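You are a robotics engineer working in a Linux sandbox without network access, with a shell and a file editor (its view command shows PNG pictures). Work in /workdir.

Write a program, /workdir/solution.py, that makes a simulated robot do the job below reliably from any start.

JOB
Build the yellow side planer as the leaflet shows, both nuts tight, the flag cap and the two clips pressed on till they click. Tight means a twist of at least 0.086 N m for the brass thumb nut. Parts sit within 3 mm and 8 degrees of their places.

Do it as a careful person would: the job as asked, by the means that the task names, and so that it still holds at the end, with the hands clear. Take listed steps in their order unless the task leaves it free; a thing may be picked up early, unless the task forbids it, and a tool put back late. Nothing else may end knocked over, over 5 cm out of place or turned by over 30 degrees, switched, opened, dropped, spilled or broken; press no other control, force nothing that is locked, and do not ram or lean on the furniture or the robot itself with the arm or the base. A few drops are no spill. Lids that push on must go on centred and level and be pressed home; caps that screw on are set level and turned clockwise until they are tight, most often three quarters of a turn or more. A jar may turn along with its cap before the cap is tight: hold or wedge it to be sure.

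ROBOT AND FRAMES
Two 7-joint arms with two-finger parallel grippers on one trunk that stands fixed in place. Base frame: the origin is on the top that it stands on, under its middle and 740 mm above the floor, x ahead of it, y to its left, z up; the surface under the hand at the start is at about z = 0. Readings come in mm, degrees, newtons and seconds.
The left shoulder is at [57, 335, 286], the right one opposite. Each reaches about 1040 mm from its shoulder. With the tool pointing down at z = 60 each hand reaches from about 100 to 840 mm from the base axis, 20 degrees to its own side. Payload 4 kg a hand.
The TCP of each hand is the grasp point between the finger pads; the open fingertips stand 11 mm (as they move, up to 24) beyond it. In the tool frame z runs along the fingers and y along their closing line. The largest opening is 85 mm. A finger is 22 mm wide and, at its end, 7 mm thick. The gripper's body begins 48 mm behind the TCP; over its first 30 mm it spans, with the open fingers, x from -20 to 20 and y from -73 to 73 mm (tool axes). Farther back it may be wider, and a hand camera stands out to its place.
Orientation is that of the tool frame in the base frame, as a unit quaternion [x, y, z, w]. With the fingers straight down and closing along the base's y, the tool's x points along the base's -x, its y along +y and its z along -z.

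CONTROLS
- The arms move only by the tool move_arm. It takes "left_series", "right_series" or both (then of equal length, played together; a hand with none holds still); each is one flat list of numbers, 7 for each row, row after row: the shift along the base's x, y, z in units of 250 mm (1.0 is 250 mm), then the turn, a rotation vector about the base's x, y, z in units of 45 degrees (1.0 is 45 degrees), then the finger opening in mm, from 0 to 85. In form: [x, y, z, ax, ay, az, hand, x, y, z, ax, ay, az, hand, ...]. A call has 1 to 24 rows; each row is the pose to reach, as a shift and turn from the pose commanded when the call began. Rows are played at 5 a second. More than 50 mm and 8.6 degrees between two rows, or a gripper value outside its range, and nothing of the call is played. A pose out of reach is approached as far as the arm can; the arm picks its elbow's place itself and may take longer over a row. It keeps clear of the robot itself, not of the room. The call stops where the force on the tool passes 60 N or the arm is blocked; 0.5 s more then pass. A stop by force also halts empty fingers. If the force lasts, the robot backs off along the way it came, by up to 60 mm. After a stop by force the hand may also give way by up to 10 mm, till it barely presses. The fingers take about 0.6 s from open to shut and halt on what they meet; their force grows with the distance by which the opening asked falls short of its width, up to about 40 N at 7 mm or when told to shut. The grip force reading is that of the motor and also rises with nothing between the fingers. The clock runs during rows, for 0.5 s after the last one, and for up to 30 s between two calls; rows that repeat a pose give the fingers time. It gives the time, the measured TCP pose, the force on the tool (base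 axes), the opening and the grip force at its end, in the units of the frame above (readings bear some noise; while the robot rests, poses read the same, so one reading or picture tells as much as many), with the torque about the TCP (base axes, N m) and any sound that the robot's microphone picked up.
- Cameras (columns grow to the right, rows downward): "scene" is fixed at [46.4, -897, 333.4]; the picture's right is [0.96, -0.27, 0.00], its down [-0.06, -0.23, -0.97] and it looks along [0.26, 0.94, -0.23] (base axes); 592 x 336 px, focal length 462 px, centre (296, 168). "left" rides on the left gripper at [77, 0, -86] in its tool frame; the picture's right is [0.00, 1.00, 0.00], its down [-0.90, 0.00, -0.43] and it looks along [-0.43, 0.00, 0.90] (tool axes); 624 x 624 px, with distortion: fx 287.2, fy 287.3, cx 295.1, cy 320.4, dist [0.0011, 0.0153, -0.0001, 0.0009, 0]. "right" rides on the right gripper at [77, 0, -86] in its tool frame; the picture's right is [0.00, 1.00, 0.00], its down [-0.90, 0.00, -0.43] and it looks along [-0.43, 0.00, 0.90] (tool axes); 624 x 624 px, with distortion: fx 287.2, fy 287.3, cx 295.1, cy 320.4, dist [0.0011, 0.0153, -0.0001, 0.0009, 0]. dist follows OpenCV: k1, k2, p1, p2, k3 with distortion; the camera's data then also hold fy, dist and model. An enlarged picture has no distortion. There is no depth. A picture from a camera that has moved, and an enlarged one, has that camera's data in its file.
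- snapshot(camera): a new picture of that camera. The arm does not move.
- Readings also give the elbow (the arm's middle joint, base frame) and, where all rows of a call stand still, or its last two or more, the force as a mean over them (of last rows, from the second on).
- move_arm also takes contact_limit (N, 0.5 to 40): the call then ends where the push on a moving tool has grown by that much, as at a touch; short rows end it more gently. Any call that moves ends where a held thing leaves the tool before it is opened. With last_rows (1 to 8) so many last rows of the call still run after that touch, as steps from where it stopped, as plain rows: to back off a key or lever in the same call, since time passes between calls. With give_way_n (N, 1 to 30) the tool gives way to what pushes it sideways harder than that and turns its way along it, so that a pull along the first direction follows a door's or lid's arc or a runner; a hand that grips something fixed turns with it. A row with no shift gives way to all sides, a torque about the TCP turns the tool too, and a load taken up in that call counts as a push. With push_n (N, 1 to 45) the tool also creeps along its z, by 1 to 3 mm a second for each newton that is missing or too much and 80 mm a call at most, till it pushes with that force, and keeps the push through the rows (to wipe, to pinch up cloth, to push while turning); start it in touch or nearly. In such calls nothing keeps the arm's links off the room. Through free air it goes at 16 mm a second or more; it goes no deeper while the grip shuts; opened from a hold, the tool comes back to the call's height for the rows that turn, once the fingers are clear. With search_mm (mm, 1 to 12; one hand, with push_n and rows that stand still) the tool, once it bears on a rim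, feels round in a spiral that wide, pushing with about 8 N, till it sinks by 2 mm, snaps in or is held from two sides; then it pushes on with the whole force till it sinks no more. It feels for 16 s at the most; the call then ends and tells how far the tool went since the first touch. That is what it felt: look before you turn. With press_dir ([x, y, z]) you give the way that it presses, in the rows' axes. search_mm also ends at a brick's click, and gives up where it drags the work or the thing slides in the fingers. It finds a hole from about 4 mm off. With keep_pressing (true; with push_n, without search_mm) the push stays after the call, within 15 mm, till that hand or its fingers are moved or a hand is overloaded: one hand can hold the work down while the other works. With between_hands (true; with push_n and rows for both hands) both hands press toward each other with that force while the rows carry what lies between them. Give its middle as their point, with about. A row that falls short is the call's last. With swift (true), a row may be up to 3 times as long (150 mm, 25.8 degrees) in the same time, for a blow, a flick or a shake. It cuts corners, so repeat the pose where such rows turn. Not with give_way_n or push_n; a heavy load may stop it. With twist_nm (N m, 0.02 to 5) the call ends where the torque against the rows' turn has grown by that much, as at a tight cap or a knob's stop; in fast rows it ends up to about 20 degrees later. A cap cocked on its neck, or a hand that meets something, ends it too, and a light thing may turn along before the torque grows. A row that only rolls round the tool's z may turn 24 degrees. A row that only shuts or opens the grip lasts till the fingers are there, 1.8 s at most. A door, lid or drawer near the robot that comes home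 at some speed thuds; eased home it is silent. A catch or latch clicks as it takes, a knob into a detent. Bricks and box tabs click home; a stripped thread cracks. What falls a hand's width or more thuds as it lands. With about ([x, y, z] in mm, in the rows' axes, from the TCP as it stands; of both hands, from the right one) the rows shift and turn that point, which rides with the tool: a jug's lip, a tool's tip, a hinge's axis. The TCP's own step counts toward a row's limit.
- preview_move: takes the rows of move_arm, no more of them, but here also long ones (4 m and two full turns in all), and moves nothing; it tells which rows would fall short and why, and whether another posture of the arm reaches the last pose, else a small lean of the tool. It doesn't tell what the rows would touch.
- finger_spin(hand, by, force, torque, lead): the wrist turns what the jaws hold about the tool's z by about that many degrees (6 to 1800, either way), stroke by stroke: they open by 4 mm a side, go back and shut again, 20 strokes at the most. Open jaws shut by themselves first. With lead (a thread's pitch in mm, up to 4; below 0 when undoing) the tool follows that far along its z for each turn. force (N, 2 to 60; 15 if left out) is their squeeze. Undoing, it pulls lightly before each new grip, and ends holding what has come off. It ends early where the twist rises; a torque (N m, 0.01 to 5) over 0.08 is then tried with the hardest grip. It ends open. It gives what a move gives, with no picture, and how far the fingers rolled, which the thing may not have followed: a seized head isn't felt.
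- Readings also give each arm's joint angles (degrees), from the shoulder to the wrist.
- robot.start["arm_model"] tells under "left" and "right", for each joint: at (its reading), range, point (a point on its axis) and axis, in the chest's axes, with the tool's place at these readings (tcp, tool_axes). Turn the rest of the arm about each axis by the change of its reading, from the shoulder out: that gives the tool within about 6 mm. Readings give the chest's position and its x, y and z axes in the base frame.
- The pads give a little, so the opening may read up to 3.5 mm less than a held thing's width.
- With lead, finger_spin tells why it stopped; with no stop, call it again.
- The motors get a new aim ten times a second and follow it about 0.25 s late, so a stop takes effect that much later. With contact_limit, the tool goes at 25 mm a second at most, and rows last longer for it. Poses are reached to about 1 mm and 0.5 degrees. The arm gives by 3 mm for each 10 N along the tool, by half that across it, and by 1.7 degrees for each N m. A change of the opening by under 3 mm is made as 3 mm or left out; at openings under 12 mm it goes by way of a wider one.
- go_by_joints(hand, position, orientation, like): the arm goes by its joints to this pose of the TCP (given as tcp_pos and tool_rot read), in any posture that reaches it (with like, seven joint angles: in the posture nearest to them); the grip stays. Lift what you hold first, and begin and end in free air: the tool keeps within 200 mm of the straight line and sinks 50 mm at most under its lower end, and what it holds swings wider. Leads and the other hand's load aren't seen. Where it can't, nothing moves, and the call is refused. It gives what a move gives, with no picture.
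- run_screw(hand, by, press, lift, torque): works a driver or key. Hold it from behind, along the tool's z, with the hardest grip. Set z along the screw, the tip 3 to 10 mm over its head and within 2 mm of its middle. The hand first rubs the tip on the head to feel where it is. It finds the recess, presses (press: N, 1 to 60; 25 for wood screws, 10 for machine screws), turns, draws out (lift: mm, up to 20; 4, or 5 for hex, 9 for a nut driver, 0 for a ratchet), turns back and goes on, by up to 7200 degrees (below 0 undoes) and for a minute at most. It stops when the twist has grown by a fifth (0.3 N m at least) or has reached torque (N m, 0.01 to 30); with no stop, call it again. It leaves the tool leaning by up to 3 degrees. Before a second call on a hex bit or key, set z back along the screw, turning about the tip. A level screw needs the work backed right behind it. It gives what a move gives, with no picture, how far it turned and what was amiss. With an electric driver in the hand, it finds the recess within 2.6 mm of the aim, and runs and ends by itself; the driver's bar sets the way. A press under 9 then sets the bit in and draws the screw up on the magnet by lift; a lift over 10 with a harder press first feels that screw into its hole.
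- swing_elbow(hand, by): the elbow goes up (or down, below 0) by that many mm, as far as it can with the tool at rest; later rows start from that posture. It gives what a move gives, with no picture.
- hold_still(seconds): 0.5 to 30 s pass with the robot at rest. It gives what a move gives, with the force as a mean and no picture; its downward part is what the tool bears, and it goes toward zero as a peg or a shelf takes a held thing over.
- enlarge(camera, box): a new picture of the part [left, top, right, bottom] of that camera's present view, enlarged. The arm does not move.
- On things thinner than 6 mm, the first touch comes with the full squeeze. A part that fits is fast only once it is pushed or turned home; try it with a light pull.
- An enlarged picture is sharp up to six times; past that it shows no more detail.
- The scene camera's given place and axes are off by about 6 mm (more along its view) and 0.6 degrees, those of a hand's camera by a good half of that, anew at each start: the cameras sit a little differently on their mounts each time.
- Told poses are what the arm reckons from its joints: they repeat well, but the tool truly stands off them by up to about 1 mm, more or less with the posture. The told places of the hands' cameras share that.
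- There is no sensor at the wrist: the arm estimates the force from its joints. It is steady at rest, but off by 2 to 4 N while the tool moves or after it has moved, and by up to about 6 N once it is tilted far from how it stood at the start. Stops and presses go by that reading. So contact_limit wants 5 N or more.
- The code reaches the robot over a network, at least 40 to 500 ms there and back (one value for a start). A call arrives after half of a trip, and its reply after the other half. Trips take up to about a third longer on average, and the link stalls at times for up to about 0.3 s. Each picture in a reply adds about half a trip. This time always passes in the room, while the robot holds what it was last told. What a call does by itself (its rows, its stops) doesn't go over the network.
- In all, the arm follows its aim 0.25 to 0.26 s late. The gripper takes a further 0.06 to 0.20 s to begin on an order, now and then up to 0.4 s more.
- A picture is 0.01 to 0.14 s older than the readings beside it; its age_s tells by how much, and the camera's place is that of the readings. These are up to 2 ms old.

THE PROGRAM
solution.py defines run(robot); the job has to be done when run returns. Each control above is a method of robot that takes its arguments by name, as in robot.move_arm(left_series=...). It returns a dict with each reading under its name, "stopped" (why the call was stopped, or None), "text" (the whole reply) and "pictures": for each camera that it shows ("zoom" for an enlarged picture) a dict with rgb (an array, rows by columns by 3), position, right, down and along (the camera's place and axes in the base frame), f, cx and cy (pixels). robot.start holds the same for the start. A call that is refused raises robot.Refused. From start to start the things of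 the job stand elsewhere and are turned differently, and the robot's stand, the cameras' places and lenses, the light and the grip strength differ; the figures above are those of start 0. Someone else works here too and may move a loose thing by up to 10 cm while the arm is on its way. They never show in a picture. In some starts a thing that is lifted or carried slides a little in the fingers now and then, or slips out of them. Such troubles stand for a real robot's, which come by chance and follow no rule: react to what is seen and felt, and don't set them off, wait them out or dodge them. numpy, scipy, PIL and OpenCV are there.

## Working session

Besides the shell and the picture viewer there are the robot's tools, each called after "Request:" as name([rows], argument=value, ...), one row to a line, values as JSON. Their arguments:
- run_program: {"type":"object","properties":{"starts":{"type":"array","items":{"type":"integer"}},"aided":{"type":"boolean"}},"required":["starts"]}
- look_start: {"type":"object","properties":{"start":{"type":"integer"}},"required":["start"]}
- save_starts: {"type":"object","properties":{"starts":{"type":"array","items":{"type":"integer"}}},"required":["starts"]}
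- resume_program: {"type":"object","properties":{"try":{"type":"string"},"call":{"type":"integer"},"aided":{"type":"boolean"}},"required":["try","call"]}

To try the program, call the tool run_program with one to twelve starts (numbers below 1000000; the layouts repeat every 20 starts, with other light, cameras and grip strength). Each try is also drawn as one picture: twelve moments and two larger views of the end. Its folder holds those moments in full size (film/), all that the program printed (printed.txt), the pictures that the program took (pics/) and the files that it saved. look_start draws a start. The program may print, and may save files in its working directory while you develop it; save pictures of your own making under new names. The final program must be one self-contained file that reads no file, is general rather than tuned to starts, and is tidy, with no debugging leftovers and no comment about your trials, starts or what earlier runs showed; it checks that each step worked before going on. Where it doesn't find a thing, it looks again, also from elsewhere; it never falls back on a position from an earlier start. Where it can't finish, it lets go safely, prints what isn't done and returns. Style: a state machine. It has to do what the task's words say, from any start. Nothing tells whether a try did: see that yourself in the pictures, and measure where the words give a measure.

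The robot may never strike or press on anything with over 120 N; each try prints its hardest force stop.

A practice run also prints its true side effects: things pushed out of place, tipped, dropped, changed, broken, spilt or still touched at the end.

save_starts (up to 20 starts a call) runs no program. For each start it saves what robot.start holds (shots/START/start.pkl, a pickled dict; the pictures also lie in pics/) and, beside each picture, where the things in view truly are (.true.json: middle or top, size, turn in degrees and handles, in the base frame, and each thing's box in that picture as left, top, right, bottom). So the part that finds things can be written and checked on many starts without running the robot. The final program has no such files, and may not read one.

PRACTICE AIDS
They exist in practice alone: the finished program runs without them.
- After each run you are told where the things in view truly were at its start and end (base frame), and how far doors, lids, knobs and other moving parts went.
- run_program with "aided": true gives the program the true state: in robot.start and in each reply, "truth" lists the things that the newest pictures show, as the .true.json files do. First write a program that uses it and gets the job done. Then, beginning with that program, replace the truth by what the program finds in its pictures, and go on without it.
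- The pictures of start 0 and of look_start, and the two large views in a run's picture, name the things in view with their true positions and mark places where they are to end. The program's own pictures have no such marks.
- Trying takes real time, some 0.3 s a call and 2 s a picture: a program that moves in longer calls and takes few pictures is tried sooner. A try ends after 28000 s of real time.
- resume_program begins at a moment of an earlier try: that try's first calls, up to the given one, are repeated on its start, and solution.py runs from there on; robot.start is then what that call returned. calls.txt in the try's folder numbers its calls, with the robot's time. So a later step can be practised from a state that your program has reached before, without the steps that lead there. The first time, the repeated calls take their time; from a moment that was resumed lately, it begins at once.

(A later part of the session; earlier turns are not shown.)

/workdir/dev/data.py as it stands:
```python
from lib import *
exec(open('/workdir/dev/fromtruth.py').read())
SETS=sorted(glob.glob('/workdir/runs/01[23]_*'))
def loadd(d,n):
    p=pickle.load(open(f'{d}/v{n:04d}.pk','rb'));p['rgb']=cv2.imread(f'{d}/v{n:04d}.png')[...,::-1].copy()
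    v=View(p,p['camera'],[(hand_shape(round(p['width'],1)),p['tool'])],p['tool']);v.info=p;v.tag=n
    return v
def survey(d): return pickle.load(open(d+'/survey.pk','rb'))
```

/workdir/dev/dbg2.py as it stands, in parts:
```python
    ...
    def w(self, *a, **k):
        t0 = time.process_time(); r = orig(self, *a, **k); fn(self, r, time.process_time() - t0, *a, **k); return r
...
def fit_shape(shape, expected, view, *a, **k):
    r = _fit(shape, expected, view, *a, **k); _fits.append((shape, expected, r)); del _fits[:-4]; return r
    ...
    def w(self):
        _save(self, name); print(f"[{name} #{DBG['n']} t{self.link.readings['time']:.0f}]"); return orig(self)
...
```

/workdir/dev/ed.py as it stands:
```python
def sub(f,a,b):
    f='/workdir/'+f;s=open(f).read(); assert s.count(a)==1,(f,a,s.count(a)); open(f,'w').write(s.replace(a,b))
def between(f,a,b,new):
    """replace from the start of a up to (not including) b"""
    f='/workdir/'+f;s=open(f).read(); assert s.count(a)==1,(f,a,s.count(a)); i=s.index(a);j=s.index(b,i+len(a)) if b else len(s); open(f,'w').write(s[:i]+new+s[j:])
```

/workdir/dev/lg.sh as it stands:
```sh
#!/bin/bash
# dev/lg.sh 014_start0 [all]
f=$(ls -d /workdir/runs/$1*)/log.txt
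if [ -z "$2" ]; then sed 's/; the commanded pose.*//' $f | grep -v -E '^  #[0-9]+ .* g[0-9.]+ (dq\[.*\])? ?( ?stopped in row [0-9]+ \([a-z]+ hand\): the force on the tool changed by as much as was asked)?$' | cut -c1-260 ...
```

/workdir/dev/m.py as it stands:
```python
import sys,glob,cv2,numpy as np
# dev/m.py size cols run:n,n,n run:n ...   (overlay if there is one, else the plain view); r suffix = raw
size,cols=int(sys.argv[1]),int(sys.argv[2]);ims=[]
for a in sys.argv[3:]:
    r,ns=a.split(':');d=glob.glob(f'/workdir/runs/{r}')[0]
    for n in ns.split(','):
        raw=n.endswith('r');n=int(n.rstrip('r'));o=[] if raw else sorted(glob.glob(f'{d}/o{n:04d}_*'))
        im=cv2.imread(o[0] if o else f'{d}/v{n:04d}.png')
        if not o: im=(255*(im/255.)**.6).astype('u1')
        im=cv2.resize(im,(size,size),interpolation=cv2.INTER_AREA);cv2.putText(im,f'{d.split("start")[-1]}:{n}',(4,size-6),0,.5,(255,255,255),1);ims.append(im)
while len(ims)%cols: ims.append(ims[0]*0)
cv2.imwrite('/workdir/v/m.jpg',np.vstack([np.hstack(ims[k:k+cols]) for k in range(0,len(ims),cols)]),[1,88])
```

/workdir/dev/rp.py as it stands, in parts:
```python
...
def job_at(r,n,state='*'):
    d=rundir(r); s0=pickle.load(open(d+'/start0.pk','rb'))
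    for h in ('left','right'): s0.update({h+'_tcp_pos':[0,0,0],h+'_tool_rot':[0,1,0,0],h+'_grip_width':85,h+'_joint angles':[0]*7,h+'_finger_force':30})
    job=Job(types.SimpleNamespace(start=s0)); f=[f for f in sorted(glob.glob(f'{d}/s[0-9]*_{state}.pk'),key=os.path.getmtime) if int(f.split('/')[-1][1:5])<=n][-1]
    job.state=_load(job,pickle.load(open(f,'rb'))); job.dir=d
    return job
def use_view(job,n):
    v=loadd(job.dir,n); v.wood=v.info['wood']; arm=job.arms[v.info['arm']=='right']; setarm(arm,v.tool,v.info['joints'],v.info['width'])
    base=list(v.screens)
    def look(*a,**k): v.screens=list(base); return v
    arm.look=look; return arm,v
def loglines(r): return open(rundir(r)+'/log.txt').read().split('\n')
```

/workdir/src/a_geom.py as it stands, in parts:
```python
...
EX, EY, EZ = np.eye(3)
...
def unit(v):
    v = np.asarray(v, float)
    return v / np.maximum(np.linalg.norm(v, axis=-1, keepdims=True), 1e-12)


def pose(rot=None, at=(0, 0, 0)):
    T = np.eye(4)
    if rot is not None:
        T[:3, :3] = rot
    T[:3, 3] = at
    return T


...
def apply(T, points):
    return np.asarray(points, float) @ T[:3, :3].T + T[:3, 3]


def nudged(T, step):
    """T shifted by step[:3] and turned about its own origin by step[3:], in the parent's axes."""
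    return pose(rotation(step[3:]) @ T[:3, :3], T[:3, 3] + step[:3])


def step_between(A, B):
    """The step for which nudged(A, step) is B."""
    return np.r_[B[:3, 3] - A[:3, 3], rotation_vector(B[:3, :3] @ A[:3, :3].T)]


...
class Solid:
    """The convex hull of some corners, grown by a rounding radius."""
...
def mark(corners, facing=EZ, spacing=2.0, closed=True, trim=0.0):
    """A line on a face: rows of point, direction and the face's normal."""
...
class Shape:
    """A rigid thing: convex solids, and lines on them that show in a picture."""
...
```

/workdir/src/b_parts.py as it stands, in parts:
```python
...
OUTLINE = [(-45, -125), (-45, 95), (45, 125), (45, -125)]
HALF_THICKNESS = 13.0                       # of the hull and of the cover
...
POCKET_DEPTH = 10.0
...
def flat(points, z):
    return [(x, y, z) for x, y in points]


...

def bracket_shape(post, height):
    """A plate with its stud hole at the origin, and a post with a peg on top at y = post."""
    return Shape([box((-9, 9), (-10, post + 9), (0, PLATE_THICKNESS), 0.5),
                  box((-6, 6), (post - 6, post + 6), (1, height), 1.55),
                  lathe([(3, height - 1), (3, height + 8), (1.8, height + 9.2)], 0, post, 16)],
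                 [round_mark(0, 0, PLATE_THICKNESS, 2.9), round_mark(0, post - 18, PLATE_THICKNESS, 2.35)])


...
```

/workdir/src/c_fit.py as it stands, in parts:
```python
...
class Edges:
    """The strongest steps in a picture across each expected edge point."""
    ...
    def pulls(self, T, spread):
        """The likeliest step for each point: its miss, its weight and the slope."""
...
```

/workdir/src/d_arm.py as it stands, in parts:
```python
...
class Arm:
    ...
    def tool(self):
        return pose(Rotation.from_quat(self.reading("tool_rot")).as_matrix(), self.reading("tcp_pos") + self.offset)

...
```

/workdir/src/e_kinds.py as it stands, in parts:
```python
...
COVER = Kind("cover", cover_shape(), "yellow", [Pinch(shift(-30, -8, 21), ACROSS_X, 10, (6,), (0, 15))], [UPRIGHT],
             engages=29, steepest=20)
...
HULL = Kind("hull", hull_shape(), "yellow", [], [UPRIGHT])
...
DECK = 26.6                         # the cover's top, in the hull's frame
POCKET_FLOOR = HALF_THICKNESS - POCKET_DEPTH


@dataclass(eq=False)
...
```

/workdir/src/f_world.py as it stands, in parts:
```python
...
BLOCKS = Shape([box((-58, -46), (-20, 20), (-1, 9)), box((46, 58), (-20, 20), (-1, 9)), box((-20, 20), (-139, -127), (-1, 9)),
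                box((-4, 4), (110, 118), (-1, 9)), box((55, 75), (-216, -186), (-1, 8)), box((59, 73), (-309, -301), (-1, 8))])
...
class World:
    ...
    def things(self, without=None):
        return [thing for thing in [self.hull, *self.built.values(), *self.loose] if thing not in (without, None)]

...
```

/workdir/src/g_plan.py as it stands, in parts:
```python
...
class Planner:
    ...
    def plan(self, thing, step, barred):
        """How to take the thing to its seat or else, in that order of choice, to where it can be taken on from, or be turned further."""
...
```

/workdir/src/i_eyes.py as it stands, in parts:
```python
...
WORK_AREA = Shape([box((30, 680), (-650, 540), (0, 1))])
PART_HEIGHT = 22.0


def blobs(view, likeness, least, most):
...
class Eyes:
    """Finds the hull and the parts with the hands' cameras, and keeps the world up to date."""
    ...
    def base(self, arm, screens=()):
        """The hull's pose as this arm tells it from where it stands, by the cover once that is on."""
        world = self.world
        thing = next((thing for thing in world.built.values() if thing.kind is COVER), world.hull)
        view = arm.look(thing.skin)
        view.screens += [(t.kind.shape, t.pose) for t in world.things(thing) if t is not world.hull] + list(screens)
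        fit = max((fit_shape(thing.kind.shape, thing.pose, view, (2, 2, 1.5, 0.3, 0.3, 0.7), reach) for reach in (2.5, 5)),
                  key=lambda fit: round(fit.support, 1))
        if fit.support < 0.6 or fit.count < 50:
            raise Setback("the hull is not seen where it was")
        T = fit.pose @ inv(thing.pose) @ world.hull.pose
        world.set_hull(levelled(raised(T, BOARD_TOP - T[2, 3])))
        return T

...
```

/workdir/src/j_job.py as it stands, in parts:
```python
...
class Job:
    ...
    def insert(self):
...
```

```bash
cd /workdir && python3 dev/t_carry.py 019_start0 464; grep -h "feel#" runs/019_*/log.txt | grep hit | awk '{print $3,$4,$5,$6}' | head -70 | tr '\n' ';'
```

```text
room [4.0, 4.0] (np.float64(0.0), np.float64(0.0)) 60.00000000000006
carriage True [  44.8   37.7   38.5  133.6    7.8   33.9 -126.5] [  44.66   38.03   38.13  133.87    7.95   33.27 -127.08]
7.263106478721622 [ 335.68 -116.97  -61.55] [ 347.7  -104.95   65.8 ] [ 10.96 -11.5   19.03]
room [4.0, 4.0] (np.float64(0.0), np.float64(0.0)) 60.214448625055
carriage False [  44.8   37.7   38.5  133.6    7.8   33.9 -126.5] [  44.66   38.03   38.13  133.87    7.95   33.27 -127.08]
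7.033364917359504 [ 335.68 -116.97  -61.55] [ 347.7  -104.95   65.8 ] [ 10.96 -11.5   19.03]
  ok 2 [  49.   30.   43.  132.   11.   43. -127.] [11.9 99.   5. ]
  ok 38 [ 15.  64. -13.  69. -12. 104. -24.] [13.  53.1  2.9]
  ok 1 [ 15.  66. -13.  68. -11. 102. -23.] [15.  53.1  2.4]
True
  ok 2 [  49.   30.   43.  132.   11.   43. -127.] [11.9 99.   5. ]
  ok 31 [ 15.  64. -13.  68. -12. 105. -24.] [12.3 52.   3.6]
  fail 0 1 [ 15.  66. -13.  68. -11. 103. -24.] [14.3 52.   2.4] False
False
[array([  -4.,   85.,  -70.,   66., -154., -107.,  120.])]
[[-175. -126. -175.    2. -175. -117. -175.]
 [ 175.  126.  175.  145.  175.  117.  175.]]
d[ 0.4 -0.2 2.9;d[ 0.1 0.4 3.4;d[ 0.5 0.1 8.1;d[-0.3 0.1 8.4 0.1;d[-0.3 -0.1 3.4 0.;d[-0.4 -0.3 4.2 0.2;d[-0.5 0.6 10.8 0.2;d[ 0.2 -0.1 2.7;d[ 0.1 -0.3 2.5;d[-0.3 -0.6 16.5 -0.5;d[-0. -0.3 8.4 -0.1;d[-0.1 0.1 19.9 -0.;d[-0.5 -0.1 7.7 0.1;d[ 0.1 -0.3 20.7;d[-0.2 0.2 3.3 -0.1;d[ 0.1 -0.2 8.2;d[ 0.3 0.2 3.3;d[-0.1 0.7 8. -0.1;d[ 0.3 0.1 11.;d[ 0.1 0.3 3.2;d[-0.2 -0.2 4. 0.1;d[ 0.3 0.2 4.3;d[-0.5 -0.2 4.3 0.2;d[-0.5 -0.5 12.2 -0.1;d[ 0.2 0.3 2.7;d[ 0.2 -0. 1.1;d[-0.1 -0.2 7.8 -0.5;d[-0. -0. 3.2 0.;d[ 0.2 0. 7.9;d[ 1.1 0.5 7.1;d[ 0.5 -0.4 4.9;d[-0.2 0.1 4. 0.2;d[-0.7 0.6 1.8 -0.;d[ 0.2 -0.2 4.3;
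```

```bash
cd /workdir && cat runs/019_start0/printed.txt | tail -3; python3 dev/m.py 400 4 019_start24:173,177,180,183 019_start25:173,176,179,182; dev/lg.sh 019_start24 all | sed -n '/== short foam/,/#188 /p' | cut -c1-170
```

```text
APPROACH: the cover is not where it was seen
Not done: blue clip
calls 525 pics 158 real 2128s cpu 64s
== short foam[333.3 299.9  27. ] up[ 0. -0.  1.] l c0.7 lean 0/0 w49/61 g0.4   1s
[APPROACH #162 t410]
  #163 t412 move_a3 l  p[343.  -76.5 217.7] F[ 0.3 -0.6 -0.9] M[0.12, 0.11, 0.06] w56.9 g0.0  
  #164 t419 go_by_ l  p[334.9 309.3 217.4] F[-1.  -0.3  0.6] M[0.11, -0.11, 0.14] w56.9 g0.1 dq[ 7.4 -0.1  7.8 -0.3 -0.6  0.6  1. ] 
  #165 t421 move_a5 l  p[334.6 309.8 106.7] F[-1.1  0.8 -0.9] M[-0.12, -0.03, 0.03] w60.7 g0.1  
   confirm#166 short foam[334.3 300.9  26.7] up[0. 0. 1.] s0.95 f0.95 v1.00 w2.34 d[ 0.9  1.  -0.3  0.5  0.  -0.1]
[GRASP #166 t421]
  #167 t422 move_a1 l  p[335.2 310.5  97.2] F[-0.2 -0.3  0. ] M[-0.05, 0.02, 0.05] w60.7 g0.1  
  #168 t425 move_a9 l {'contact_limit': 10.0} p[335.6 310.4  52.2] F[0.5 0.9 2.3] M[-0.13, 0.2, 0.07] w60.7 g0.1  
   feel#168 free d[ 0.1  0.1  0.5 -0.2 -0.  -0.1] F[0.5 0.9 2.3]
  #169 t426 move_a1 l  p[335.7 310.4  52.6] F[0.2 1.  3.5] M[-0.13, 0.17, 0.06] w43.7 g2.0  
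  #170 t427 move_a4 l  p[335.4 310.2  77.1] F[-0.2 -0.4  0.3] M[0.11, 0.05, -0.06] w43.7 g1.8  
[CARRY #170 t427]
   inhand#171 d[ 0.2  0.1  0.6  0.   0.9 -0.1] s0.89 n128 w43.7 0.1s
  #172 t432 move_a19 l  p[342.4  36.4  80.5] F[ 0.8  0.7 -0.7] M[-0.19, 0.19, 0.19] w43.7 g1.9  
[INSERT #172 t432]
   base#173 d[ 0.5 -0.2  0.2 -0.  -0.   0.1] s0.99/0.99 n138
   inhand#174 d[ 0.4  0.1  0.1 -0.3 -1.   0.1] s0.85 n128 w43.7 0.1s
  #175 t434 move_a3 l  p[343.1  34.7  70.3] F[ 0.3  0.2 -0.7] M[-0.1, 0.09, 0.08] w43.7 g2.6  
  #176 t436 move_a5 l {'contact_limit': 8.0} p[343.1  34.6  57.1] F[-0.5 -0.4  2.5] M[0.09, -0.02, -0.02] w43.9 g3.0  
   feel#176 free d[-0.  -0.1  0.7 -0.1 -0.2  0.1] F[-0.5 -0.4  2.5]
   inhand#177 d[ -3.   -0.   -2.2  -0.6 -17.6  -0.8] s0.93 n137 w43.9 0.5s
  #178 t438 move_a4 l  p[343.2  35.3  81.1] F[ 0.5 -1.8 -1. ] M[0.19, 0.09, 0.06] w43.7 g2.4  
   base#179 d[-0.2 -0.3  0.2  0.  -0.   0.1] s0.99/0.99 n138
   inhand#180 d[ 0.3  0.1 -1.2 -0.7 -8.4  0.6] s0.80 n167 w43.7 0.5s
  #181 t441 move_a7 l  p[343.7  23.2  68.8] F[-0.1 -2.4  1.1] M[0.0, 0.0, 0.3] w43.7 g2.0  
  #182 t442 move_a4 l {'contact_limit': 8.0} p[343.9  23.1  58.6] F[ 1.2 -1.8  3.5] M[0.07, 0.19, 0.29] w43.7 g2.1  
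   feel#182 free d[ 0.5  0.4  0.3 -0.  -0.2 -0. ] F[ 1.2 -1.8  3.5]
   inhand#183 d[ 0.  -0.2 -2.   0.4 -2.3 -0.1] s0.86 n151 w43.7 0.5s
[RELEASE #183 t442]
  #184 t444 move_a1 l  p[343.7  22.8  57.9] F[ 0.9 -3.   2. ] M[0.08, 0.22, 0.3] w57.6 g0.1  
  #185 t445 move_a3 l  p[343.3  22.6 103.2] F[1.  1.  0.1] M[-0.22, 0.32, 0.3] w57.6 g0.1  
   seat#186 short foam d[ 0.6 -0.3  0.2  0.7  0.4 -0.1] s0.99 n176
[CHOOSE #186 t445]
[INSPECT #186 t445]
  #187 t447 move_a3 l  p[343.5  23.  217.4] F[-0.7 -0.7 -0.5] M[0.07, 0.06, 0.14] w57.6 g0.0  
  #188 t461 go_by_ l  p[330.5 -39.9 216.8] F[-1.1 -0.7  1. ] M[0.12, -0.14, 0.16] w57.6 g0.0 dq[-0.1 -0.  -0.  -0.4  0.   0.5  0.3] 
```

View /workdir/v/m.jpg

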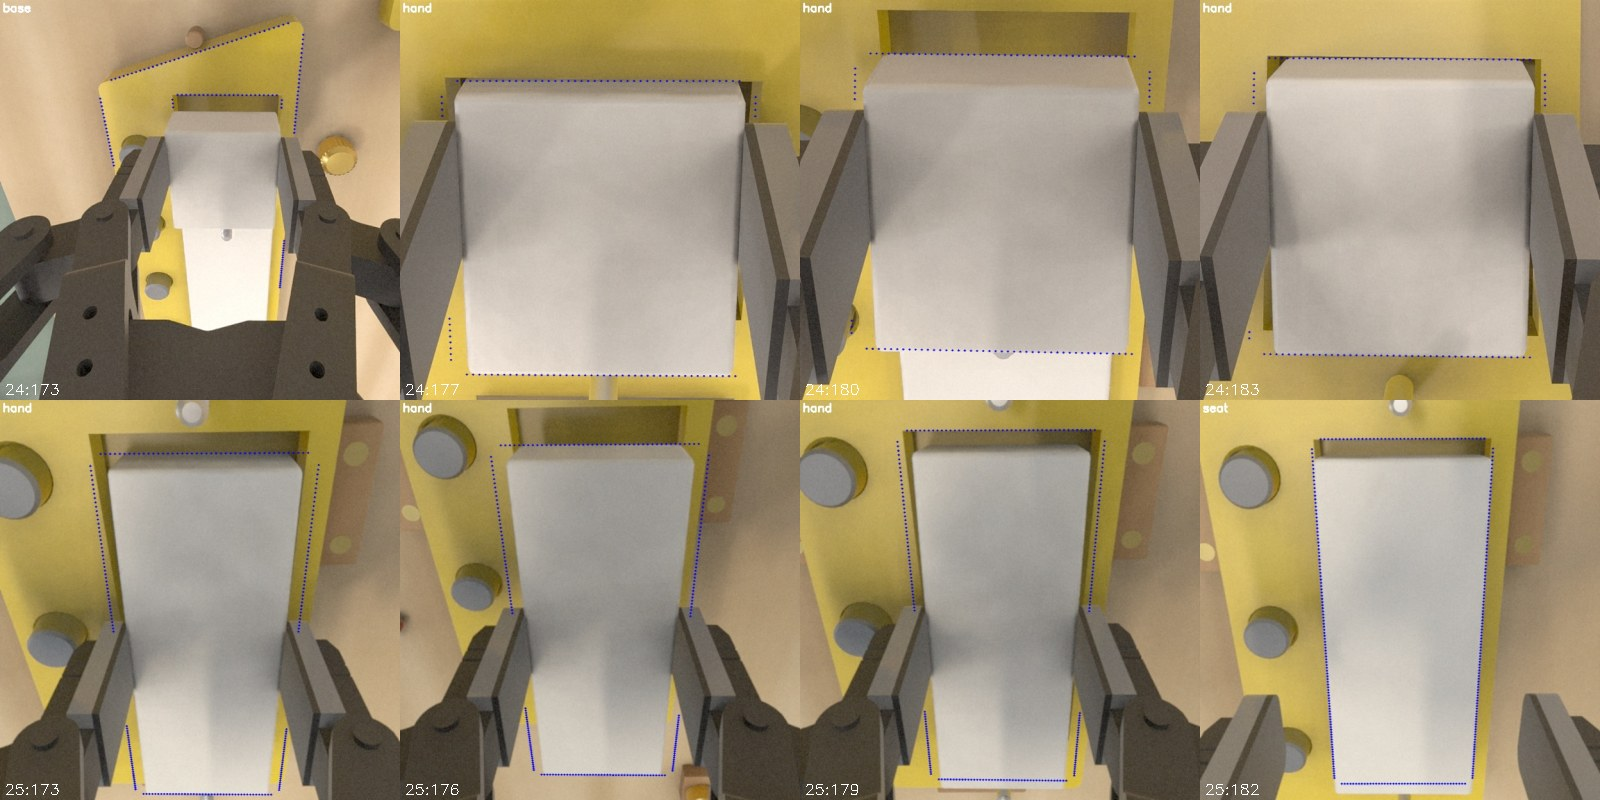

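```bash
cd /workdir && cat > dev/t_base.py <<'EOF'
from rp import *
import sys
def old(thing,view):
    return max((fit_shape(thing.kind.shape, thing.pose, view, (2, 2, 1.5, 0.3, 0.3, 0.7), reach) for reach in (2.5, 5)), key=lambda fit: round(fit.support, 1))
def new(thing,view):
    sigma=(3,3,1.5,.3,.3,1.2)
    fit=fit_shape(thing.kind.shape, thing.pose, view, sigma, 2.5)
    if fit.support<.93:
        steps=[np.r_[x,y,0,0,0,yaw] for x,y,yaw in [(2.5,0,0),(-2.5,0,0),(0,3,0),(0,-3,0),(0,0,1.2),(0,0,-1.2)]]
        fits=[fit]+[fit_shape(thing.kind.shape, nudged(thing.pose,s), view, sigma, 2.5) for s in steps]+[fit_shape(thing.kind.shape, thing.pose, view, sigma, 6)]
        print('     ',[round(f.support,2) for f in fits])
        fit=max(fits,key=lambda f:f.support+.02*(f is fit))
    return fit
for r in sys.argv[1:]:
  for l in loglines(r):
    m=re.match(r'   base#(\d+) .* s([\d.]+)/([\d.]+)',l)
    if not m or max(float(m[2]),float(m[3]))>.93: continue
    n=int(m[1]); job=job_at(r,n-1); arm,v=use_view(job,n); w=job.world
    thing=next((t for t in w.built.values() if t.kind is COVER),w.hull); view=arm.look()
    view.screens+=[(t.kind.shape,t.pose) for t in w.things(thing) if t is not w.hull]
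    if job.state.name=='INSERT': view.screens+=[(job.plan.thing.kind.shape,arm.tool@job.held)]
    if job.state.name=='RELEASE': view.screens+=[(job.plan.thing.kind.shape,job.seat)]
    print(r,l[:70]); t=time.time()
    f=new(thing,view); print('      new',step_between(thing.pose,f.pose).round(1),round(f.support,2),f.count,f'{time.time()-t:.1f}s')
EOF
python3 dev/t_base.py 019_start0 019_start21 019_start24 019_start25 2>&1 | cut -c1-150
```

```text
019_start0    base#379 d[ 1.8  0.5  1.4 -0.1  0.1  0.2] s0.71/0.71 n148
      [0.72, 0.88, 0.71, 0.71, 0.67, 0.71, 0.88, 0.72]
      new [ 3.1  0.1  2.9 -0.1  0.1 -0.3] 0.88 148 0.3s
019_start24    base#481 d[ 0.9  0.4 -0.9 -0.1  0.  -0.1] s0.91/0.91 n269
      [0.91, 0.91, 0.62, 0.91, 0.91, 0.91, 0.62, 0.91]
      new [ 0.9  0.4 -0.9 -0.1  0.  -0.1] 0.91 269 0.3s
019_start24    base#583 d[-0.2  0.6 -1.  -0.   0.   0. ] s0.91/0.90 n289
      [0.91, 0.9, 0.69, 0.91, 0.9, 0.9, 0.9, 0.9]
      new [-0.2  0.6 -1.  -0.   0.   0. ] 0.91 289 0.3s
019_start25    base#94 d[ 0.5  2.  -0.1  0.1  0.  -0.8] s0.93/0.93 n352
      new [ 0.5  2.  -0.1  0.1  0.  -0.9] 0.93 352 0.1s
019_start25    base#370 d[ 0.1 -1.3 -0.3  0.1 -0.1 -0.1] s0.85/0.76 n169
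      [0.85, 0.76, 0.85, 0.9, 0.85, 0.58, 0.85, 0.77]
      new [ 0.   0.5 -0.8 -0.  -0.  -0.1] 0.9 164 0.3s
019_start25    base#528 d[-0.6  0.8 -0.9  0.  -0.   0. ] s0.84/0.84 n145
      [0.84, 0.84, 0.84, 0.84, 0.84, 0.84, 0.84, 0.84]
      new [-0.8  0.9 -0.8  0.  -0.   0.1] 0.84 145 0.3s
019_start25    base#545 d[ 1.5 -1.4 -0.7 -0.1 -0.  -0. ] s0.92/0.92 n291
      [0.92, 0.92, 0.67, 0.92, 0.92, 0.92, 0.68, 0.92]
      new [ 1.5 -1.4 -0.7 -0.1 -0.  -0. ] 0.92 291 0.3s
```

```bash
cd /workdir && python3 dev/m.py 520 3 019_start0:379,380 019_start25:370 019_start25:528 019_start24:481,583; grep -h "base#" runs/019_start0/log.txt | cut -c1-70 | tail -14
```

```text
   base#163 d[-0.5 -0.5  0.1  0.   0.  -0.1] s0.99/0.99 n142
   base#174 d[ 1.1 -0.6 -0.3  0.  -0.   0. ] s0.99/0.99 n327
   base#233 d[-0.4  0.5  0.   0.   0.   0.1] s0.99/0.99 n165
   base#252 d[-0.4 -0.2 -0.7 -0.  -0.   0.1] s0.99/0.99 n204
   base#272 d[ 1.2 -0.1 -1.   0.  -0.   0.3] s0.96/0.96 n141
   base#290 d[ 0.  -0.1 -0.9 -0.  -0.   0. ] s0.98/0.98 n188
   base#328 d[ 0.3 -0.2 -1.  -0.1 -0.   0.9] s0.99/0.99 n248
   base#341 d[ 0.2  0.4 -1.   0.  -0.  -0.3] s0.99/0.99 n93
   base#379 d[ 1.8  0.5  1.4 -0.1  0.1  0.2] s0.71/0.71 n148
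   base#393 d[-2.1  1.  -1.4  0.  -0.1 -0.3] s0.95/0.65 n238
   base#412 d[-0.3 -0.1 -0.7  0.   0.  -0.4] s0.96/0.96 n232
   base#426 d[ 0.1  0.1 -0.7  0.   0.  -0. ] s0.97/0.97 n252
   base#440 d[-1.1 -0.5 -1.7 -0.1  0.2  0.2] s0.95/0.95 n185
   base#454 d[-0.1  0.1 -1.6 -0.   0.2 -0.2] s0.95/0.95 n189
```

View /workdir/v/m.jpg

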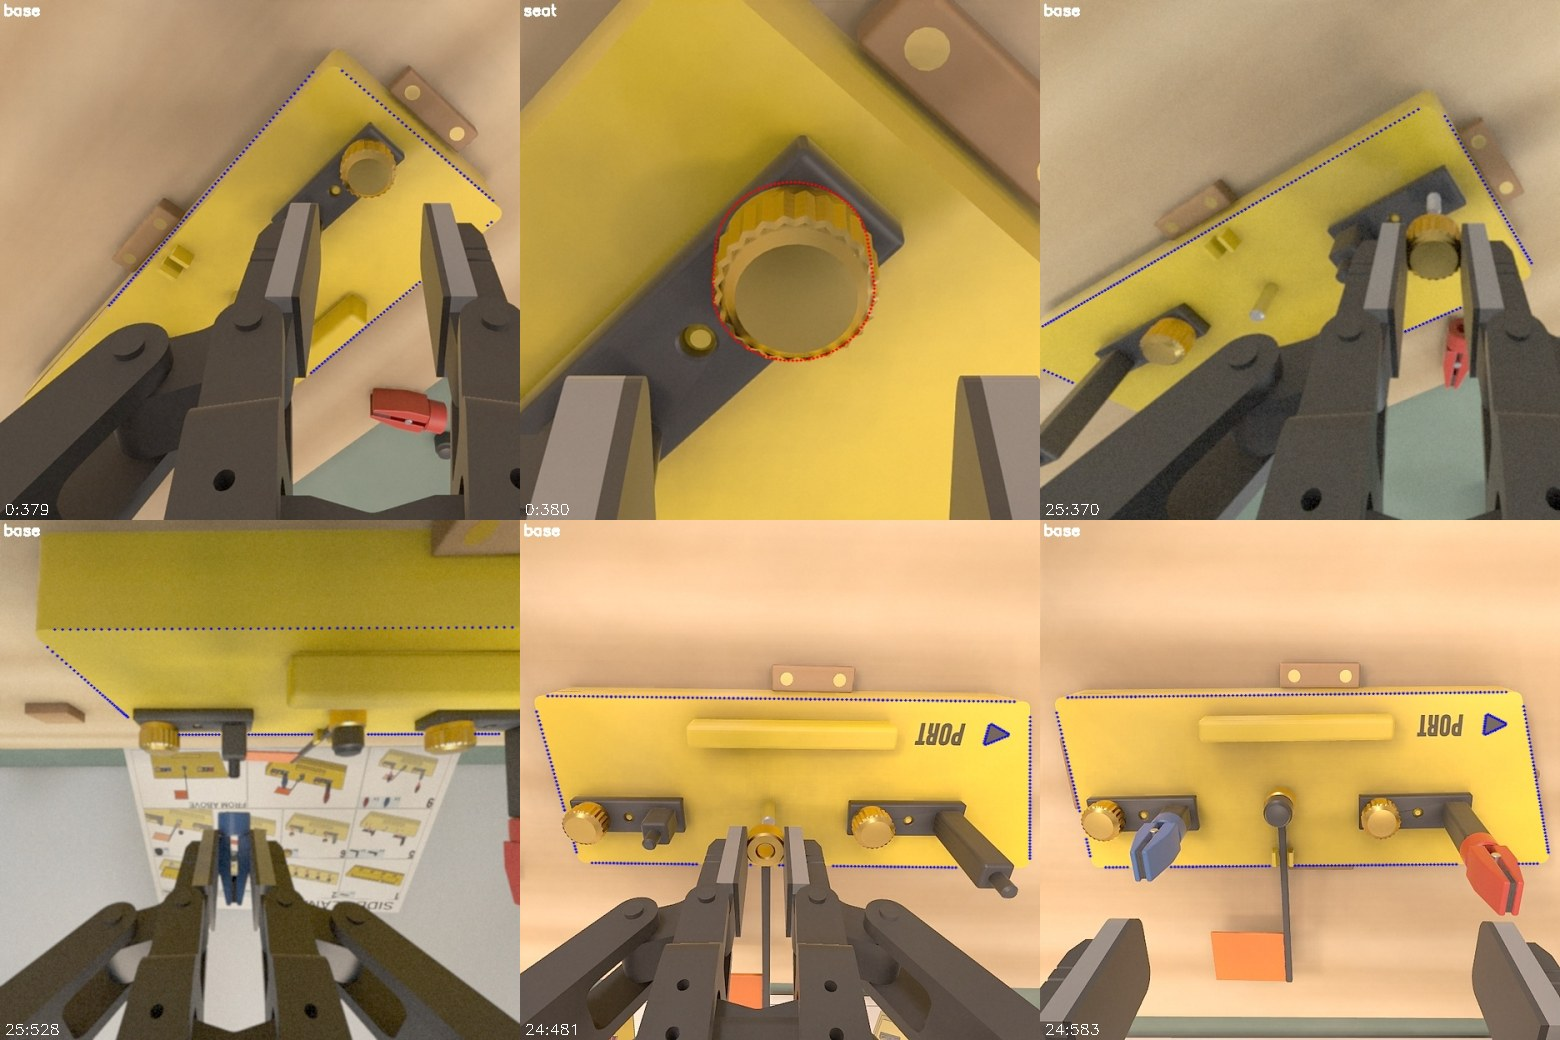

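```bash
cd /workdir && cat > dev/t_base.py <<'EOF'
from rp import *
import sys
def foot(z):
    pts=np.array(flat(OUTLINE,z),float); out=[]
    for a,b in zip(pts,np.roll(pts,-1,0)):
        n=unit(np.cross(EZ,b-a)); n*=np.sign(n@(a-pts.mean(0))); out.append(mark([a,b],unit(n+.2*EZ),spacing=3,closed=False,trim=6))
    return out
FOOT={COVER:Shape(COVER.shape.solids,foot(-13.6)),HULL:Shape(HULL.shape.solids,foot(0))}
for s in FOOT.values(): s.solids=[Solid(x.corners,x.rounding,False) for x in s.solids]
for r in sys.argv[1:]:
  for l in loglines(r):
    m=re.match(r'   base#(\d+) .* s([\d.]+)/([\d.]+)',l)
    if not m or float(m[2])<.97: continue
    n=int(m[1]); job=job_at(r,n-1); arm,v=use_view(job,n); w=job.world
    thing=next((t for t in w.built.values() if t.kind is COVER),w.hull); view=arm.look()
    view.screens+=[(t.kind.shape,t.pose) for t in w.things(thing) if t is not w.hull]+[(BLOCKS,w.board)]
    if job.state.name=='INSERT': view.screens+=[(job.plan.thing.kind.shape,arm.tool@job.held)]
    if job.state.name=='RELEASE': view.screens+=[(job.plan.thing.kind.shape,job.seat)]
    f=fit_shape(thing.kind.shape, thing.pose, view, (2, 2, 1.5, 0.3, 0.3, 0.7), 2.5)
    e=Edges(FOOT[thing.kind],f.pose,view,2)
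    if len(e.points)<8: continue
    miss,wt,slope=e.pulls(f.pose,1.0); out=np.sign(np.sum(slope[:,:2]*(apply(f.pose,e.points)-f.pose[:3,3])[:,:2],axis=1))
    cosv=np.abs(slope[:,2])
    print(r,n,thing.kind.name,len(miss),f'miss {np.median(miss*out):.2f} sd {np.std(miss*out):.2f} wt {wt.mean():.2f} dz-sens {np.median(cosv):.2f}')
EOF
python3 dev/t_base.py 019_start0 019_start21 019_start24 019_start25 2>&1 | cut -c1-150
```

```text
019_start0 102 hull 57 miss -0.36 sd 0.07 wt 0.93 dz-sens 0.03
019_start0 120 hull 45 miss -0.30 sd 0.05 wt 0.95 dz-sens 0.03
019_start0 157 hull 24 miss 0.21 sd 0.04 wt 0.96 dz-sens 0.22
019_start0 163 hull 24 miss 0.21 sd 0.03 wt 0.96 dz-sens 0.22
019_start0 174 hull 55 miss -0.07 sd 0.22 wt 0.48 dz-sens 0.13
019_start0 341 cover 11 miss -0.47 sd 0.13 wt 0.85 dz-sens 0.31
019_start0 426 cover 64 miss 0.28 sd 0.36 wt 0.88 dz-sens 0.19
019_start21 68 hull 59 miss 0.18 sd 0.17 wt 0.87 dz-sens 0.26
019_start21 104 hull 54 miss 0.09 sd 0.08 wt 0.97 dz-sens 0.27
019_start21 169 hull 25 miss 0.21 sd 0.05 wt 0.95 dz-sens 0.26
019_start21 175 hull 25 miss 0.19 sd 0.05 wt 0.95 dz-sens 0.24
019_start21 186 hull 55 miss -0.11 sd 0.76 wt 0.52 dz-sens 0.13
019_start24 78 hull 11 miss 0.24 sd 0.01 wt 0.95 dz-sens 0.26
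019_start24 97 hull 29 miss -0.25 sd 0.05 wt 0.97 dz-sens 0.03
019_start24 136 hull 25 miss 0.10 sd 0.04 wt 0.61 dz-sens 0.15
019_start24 173 hull 24 miss 0.16 sd 0.04 wt 0.97 dz-sens 0.25
019_start24 179 hull 24 miss 0.14 sd 0.05 wt 0.97 dz-sens 0.23
019_start24 228 cover 24 miss 0.37 sd 0.03 wt 0.88 dz-sens 0.15
019_start24 525 cover 45 miss 0.04 sd 0.21 wt 0.97 dz-sens 0.83
019_start24 537 cover 48 miss -0.01 sd 0.14 wt 0.98 dz-sens 0.81
019_start24 566 cover 11 miss -0.30 sd 0.08 wt 0.94 dz-sens 0.95
019_start25 225 hull 24 miss 0.24 sd 0.03 wt 0.95 dz-sens 0.27
019_start25 301 cover 26 miss -0.10 sd 0.31 wt 0.93 dz-sens 0.14
```

```bash
cd /workdir && python3 - <<'EOF'
import sys; sys.path.insert(0,'dev')
from ed import *
sub('src/b_parts.py','''def bracket_shape(post, height):''','''def footed(shape, z):
    """The hull's or the cover's shape with the hull's lower edges, which show wherever a side does."""
    corners = np.array(flat(OUTLINE, z), float)
    feet = [mark([a, b], unit(np.cross(EZ, unit(b - a)) + 0.2 * EZ), 3.0, False, 6) for a, b in zip(corners, np.roll(corners, -1, axis=0))]
    return Shape(shape.solids, [shape.marks] + feet)


def bracket_shape(post, height):''')
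sub('src/e_kinds.py','''POCKET_FLOOR = HALF_THICKNESS - POCKET_DEPTH
''','''POCKET_FLOOR = HALF_THICKNESS - POCKET_DEPTH
IN_JIG = {HULL: footed(HULL.shape, 0), COVER: footed(COVER.shape, HALF_THICKNESS - DECK)}
''')
between('src/i_eyes.py','''        view.screens += [(t.kind.shape, t.pose) for t in world.things(thing) if t is not world.hull] + list(screens)''','''        if fit.support < 0.6 or fit.count < 50:''','''        view.screens += [(t.kind.shape, t.pose) for t in world.things(thing) if t is not world.hull] + [(BLOCKS, world.board), *screens]
        fits = []
        for x, y, yaw in JIG_PLAY:
            fits.append(fit_shape(IN_JIG[thing.kind], nudged(thing.pose, np.r_[x, y, 0, 0, 0, yaw]), view, (2.5, 2.5, 1.5, 0.3, 0.3, 1), 2.5))
            if fits[0].support > 0.93:
                break
        fit = max(fits, key=lambda fit: fit.support + 0.02 * (fit is fits[0]))
''')
sub('src/i_eyes.py','''PART_HEIGHT = 22.0
''','''PART_HEIGHT = 22.0
JIG_PLAY = [(0, 0, 0), (2.5, 0, 0), (-2.5, 0, 0), (0, 3, 0), (0, -3, 0), (0, 0, 1.5), (0, 0, -1.5), (0, 6, 0), (0, -6, 0)]
''')
EOF
cat > dev/t_base.py <<'EOF'
from rp import *
import sys,lib
fits=[];_f=fit_shape
G=Eyes.base.__globals__
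def ff(*a,**k): r=_f(*a,**k); fits.append(r); return r
G['fit_shape']=ff
for r in sys.argv[1:]:
  for l in loglines(r):
    m=re.match(r'   base#(\d+) d\[(.*)\] s([\d.]+)/([\d.]+)',l)
    if not m: continue
    n=int(m[1]); job=job_at(r,n-1); arm,v=use_view(job,n); w=job.world; sc=[]
    if job.state.name=='INSERT': sc=[(job.plan.thing.kind.shape,arm.tool@job.held)]
    if job.state.name=='RELEASE': sc=[(job.plan.thing.kind.shape,job.seat)]
    fits.clear(); h0=w.hull.pose; T=job.eyes.base(arm,sc); d=step_between(h0,T); d0=np.array(m[2].split(),float)
    if len(fits)>1 or np.abs(d-d0)[:3].max()>.45: print(r,n,d0,m[3],'->',d.round(1),[round(f.support,2) for f in fits])
EOF
python3 dev/t_base.py 019_start0 019_start21 019_start24 019_start25 2>&1 | cut -c1-190
```

```text
019_start0 163 [-0.5 -0.5  0.1  0.   0.  -0.1] 0.99 -> [-1.  -0.4  0.1  0.1  0.  -0.1] [0.98]
019_start0 174 [ 1.1 -0.6 -0.3  0.  -0.   0. ] 0.99 -> [ 1.1 -0.6 -0.3  0.  -0.   0. ] [0.91, 0.91, 0.91, 0.91, 0.91, 0.91, 0.91, 0.72, 0.91]
019_start0 379 [ 1.8  0.5  1.4 -0.1  0.1  0.2] 0.71 -> [ 0.4  1.2 -0.8  0.  -0.  -0.6] [0.64, 0.75, 0.9, 0.65, 0.58, 0.57, 0.9, 0.56, 0.58]
019_start0 440 [-1.1 -0.5 -1.7 -0.1  0.2  0.2] 0.95 -> [-0.2 -0.1 -2.3 -0.1 -0.1  0. ] [0.93, 0.52, 0.93, 0.93, 0.93, 0.93, 0.93, 0.8, 0.79]
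019_start21 186 [-0.1 -0.4  0.3 -0.  -0.   0.1] 0.98 -> [-0.1 -0.4  0.3 -0.  -0.   0.1] [0.92, 0.92, 0.92, 0.92, 0.92, 0.92, 0.92, 0.75, 0.92]
019_start21 212 [ 0.2  0.4 -0.  -0.  -0.  -0. ] 0.99 -> [ 0.7  0.8 -0.2  0.  -0.   0. ] [0.98]
019_start21 220 [-0.1  0.1  0.1  0.  -0.   0.1] 0.99 -> [ 0.6  0.9  0.1  0.  -0.   0.1] [0.99]
019_start21 228 [ 0.2 -0.3 -0.1 -0.  -0.  -0. ] 0.99 -> [ 0.8  0.6  0.  -0.  -0.   0.1] [0.99]
019_start21 236 [-0.1  1.3 -0.1  0.  -0.   0.1] 0.99 -> [ 0.7  1.9 -0.1  0.  -0.   0.2] [0.99]
019_start21 244 [ 0.  -0.1 -0.  -0.  -0.  -0. ] 0.99 -> [ 0.5  1.9 -0.3  0.  -0.   0.2] [0.99]
019_start24 481 [ 0.9  0.4 -0.9 -0.1  0.  -0.1] 0.91 -> [ 0.9  0.4 -0.9 -0.1 -0.  -0.1] [0.92, 0.92, 0.92, 0.92, 0.92, 0.92, 0.92, 0.71, 0.92]
019_start24 583 [-0.2  0.6 -1.  -0.   0.   0. ] 0.91 -> [-0.2  0.6 -1.1 -0.1 -0.   0. ] [0.91, 0.91, 0.91, 0.91, 0.91, 0.91, 0.91, 0.91, 0.66]
019_start25 94 [ 0.5  2.  -0.1  0.1  0.  -0.8] 0.93 -> [ 0.6  2.1 -0.1  0.1 -0.  -0.9] [0.92, 0.92, 0.92, 0.92, 0.83, 0.92, 0.93, 0.92, 0.79]
019_start25 175 [-0.4  0.2 -0.2 -0.1  0.  -0. ] 0.97 -> [-0.9 -0.1 -0.2 -0.1  0.  -0.1] [0.97]
019_start25 236 [-0.2 -0.8  0.3 -0.  -0.  -0. ] 0.96 -> [-0.2 -0.8  0.3 -0.  -0.  -0. ] [0.91, 0.91, 0.91, 0.91, 0.91, 0.91, 0.91, 0.77, 0.91]
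019_start25 370 [ 0.1 -1.3 -0.3  0.1 -0.1 -0.1] 0.85 -> [-0.1  0.6 -0.8 -0.   0.1 -0. ] [0.88, 0.75, 0.88, 0.88, 0.86, 0.56, 0.88, 0.81, 0.85]
019_start25 528 [-0.6  0.8 -0.9  0.  -0.   0. ] 0.84 -> [ 0.   0.3 -1.2  0.1 -0.2  0.2] [0.86, 0.87, 0.86, 0.86, 0.87, 0.86, 0.86, 0.86, 0.73]
019_start25 545 [ 1.5 -1.4 -0.7 -0.1 -0.  -0. ] 0.92 -> [ 1.6 -1.5 -0.8 -0.1 -0.1  0. ] [0.9, 0.9, 0.9, 0.9, 0.9, 0.9, 0.9, 0.72, 0.9]
```

```bash
cd /workdir && dev/lg.sh 019_start21 all | sed -n '/== cover/,/#256 /p' | grep -E "feel|inhand|base|seat|^\[|==" | cut -c1-170; for r in 0 24 25; do dev/lg.sh 019_start$r all | sed -n '/== cover/,/== tow/p' | grep -E "feel|inhand|base|seat" | cut -c1-120 | tail -5; echo; done
```

```text
== cover[454.8 254.4  33.4] up[ 0. -0.  1.] l c0.5 lean 1/0 w10/22 g0.0   0s
[APPROACH #192 t407]
[GRASP #196 t423]
   feel#198 free d[-0.7 -0.4 -0.4 -0.2 -0.1 -0. ] F[ 1.8 -1.5  1.5]
[CARRY #200 t430]
   inhand#201 d[-0.1  0.5  0.3  0.  -0.2  0.3] s0.95 n202 w10.0 0.1s
[INSERT #202 t434]
   base#204 d[ 0.6  0.4  0.  -0.  -0.  -0. ] s0.98/0.98 n165
   inhand#206 d[ 0.   0.1  0.4  0.1  0.3 -0.1] s0.96 n203 w10.0 0.1s
   feel#208 hit d[-0.3 -0.6 16.5 -0.5 -0.4  0.2] F[ 0.2 -0.8 -1.4]
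   inhand#209 d[-0.5  0.5 -0.2 -0.3 -0.7 -0.1] s0.82 n199 w10.0 0.1s
   base#212 d[ 0.2  0.4 -0.  -0.  -0.  -0. ] s0.99/0.99 n166
   inhand#214 d[-0.1  0.3 -0.3 -0.4 -0.5 -0.1] s0.97 n204 w10.0 0.1s
   feel#216 hit d[-0.  -0.3  8.4 -0.1  0.   0.1] F[ 0.6  0.2 -0.4]
   inhand#217 d[-0.   0.  -0.2 -0.2 -0.   0. ] s0.97 n186 w10.0 0.1s
   base#220 d[-0.1  0.1  0.1  0.  -0.   0.1] s0.99/0.99 n163
   inhand#222 d[ 0.  -0.1  0.2 -0.1 -0.1  0.1] s0.98 n204 w10.0 0.1s
   feel#224 hit d[-0.1  0.1 19.9 -0.  -0.3 -0.1] F[ 0.4 -1.1 -1.5]
   inhand#225 d[ 0.   0.  -0.  -0.2 -0.  -0. ] s0.98 n204 w10.0 0.1s
   base#228 d[ 0.2 -0.3 -0.1 -0.  -0.  -0. ] s0.99/0.99 n141
   inhand#230 d[ 0.  -0.1  0.2  0.  -0.   0. ] s0.97 n204 w10.0 0.1s
   feel#232 hit d[-0.5 -0.1  7.7  0.1 -0.1  0.1] F[ 0.6  0.2 -0.7]
   inhand#233 d[ 0.   0.1 -0.2 -0.1  0.  -0. ] s0.96 n192 w10.0 0.1s
   base#236 d[-0.1  1.3 -0.1  0.  -0.   0.1] s0.99/0.99 n185
   inhand#238 d[ 0.  -0.1  0.2  0.1 -0.   0. ] s0.97 n204 w10.0 0.1s
   feel#240 hit d[ 0.1 -0.3 20.7  0.  -0.2 -0.2] F[ 0.   0.9 -1.2]
   inhand#241 d[ 0.   0.1 -0.2 -0.1  0.1 -0. ] s0.97 n203 w10.0 0.1s
   base#244 d[ 0.  -0.1 -0.  -0.  -0.  -0. ] s0.99/0.99 n141
   inhand#246 d[-0.  -0.   0.1  0.  -0.   0. ] s0.97 n204 w10.0 0.1s
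   feel#248 free d[-0.2 -0.2  1.6  0.1 -0.2 -0.2] F[-0.6 -0.9  3.5]
   inhand#249 d[ 0.  -0.1  0.1 -0.  -0.1  0. ] s0.93 n192 w10.0 0.1s
[RELEASE #249 t484]
   seat#252 cover d[-0.8 -0.2 -1.  -0.  -0.6 -0.1] s0.96 n268
[CHOOSE #252 t486]
== tow arm[465.2 -63.   47.4] up[-0.  0.  1.] r c0.4 lean 0/0 w12/24 g0.0   0s
[APPROACH #252 t486]
   base#233 d[-0.4  0.5  0.   0.   0.   0.1] s0.99/0.99 n165
   inhand#235 d[ 0.   0.1  0.3  0.2  0.2 -0. ] s0.97 n193 w9.9 0.1s
   feel#237 free d[ 0.2 -0.1  1.7  0.  -0.  -0.2] F[-0.9  0.9  4.6]
   inhand#238 d[-0.  -0.   0.1  0.1  0.1 -0.1] s0.98 n169 w9.9 0.1s
   seat#241 cover d[-0.2  0.2 -1.4  0.1 -0.1  0.1] s0.96 n258

   base#208 d[-0.3 -0.4  0.1 -0.  -0.  -0.1] s0.99/0.99 n141
   inhand#210 d[ 0.   0.1  0.2  0.1  0.1 -0.1] s0.96 n204 w10.1 0.1s
   feel#212 free d[ 0.3  0.1  1.7 -0.2 -0.2 -0.2] F[-0.9  0.5  3.7]
   inhand#213 d[-0.1  0.1 -0.  -0.   0.1 -0.1] s0.95 n183 w10.1 0.1s
   seat#216 cover d[ 0.2  0.  -0.9 -0.1 -0.   0. ] s0.95 n278

   base#263 d[ 0.  -0.4 -0.  -0.  -0.   0.1] s0.99/0.99 n141
   inhand#265 d[ 0.1  0.1  0.2 -0.1 -0.1 -0.1] s0.97 n186 w10.1 0.1s
   feel#267 free d[ 0.3 -0.2  1.3 -0.   0.1  0.1] F[-2.   0.4  2.9]
   inhand#268 d[-0. -0.  0. -0. -0. -0.] s0.97 n161 w10.1 0.1s
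   seat#271 cover d[-0.1 -0.1 -1.1 -0.2 -0.2  0.1] s0.95 n261
```

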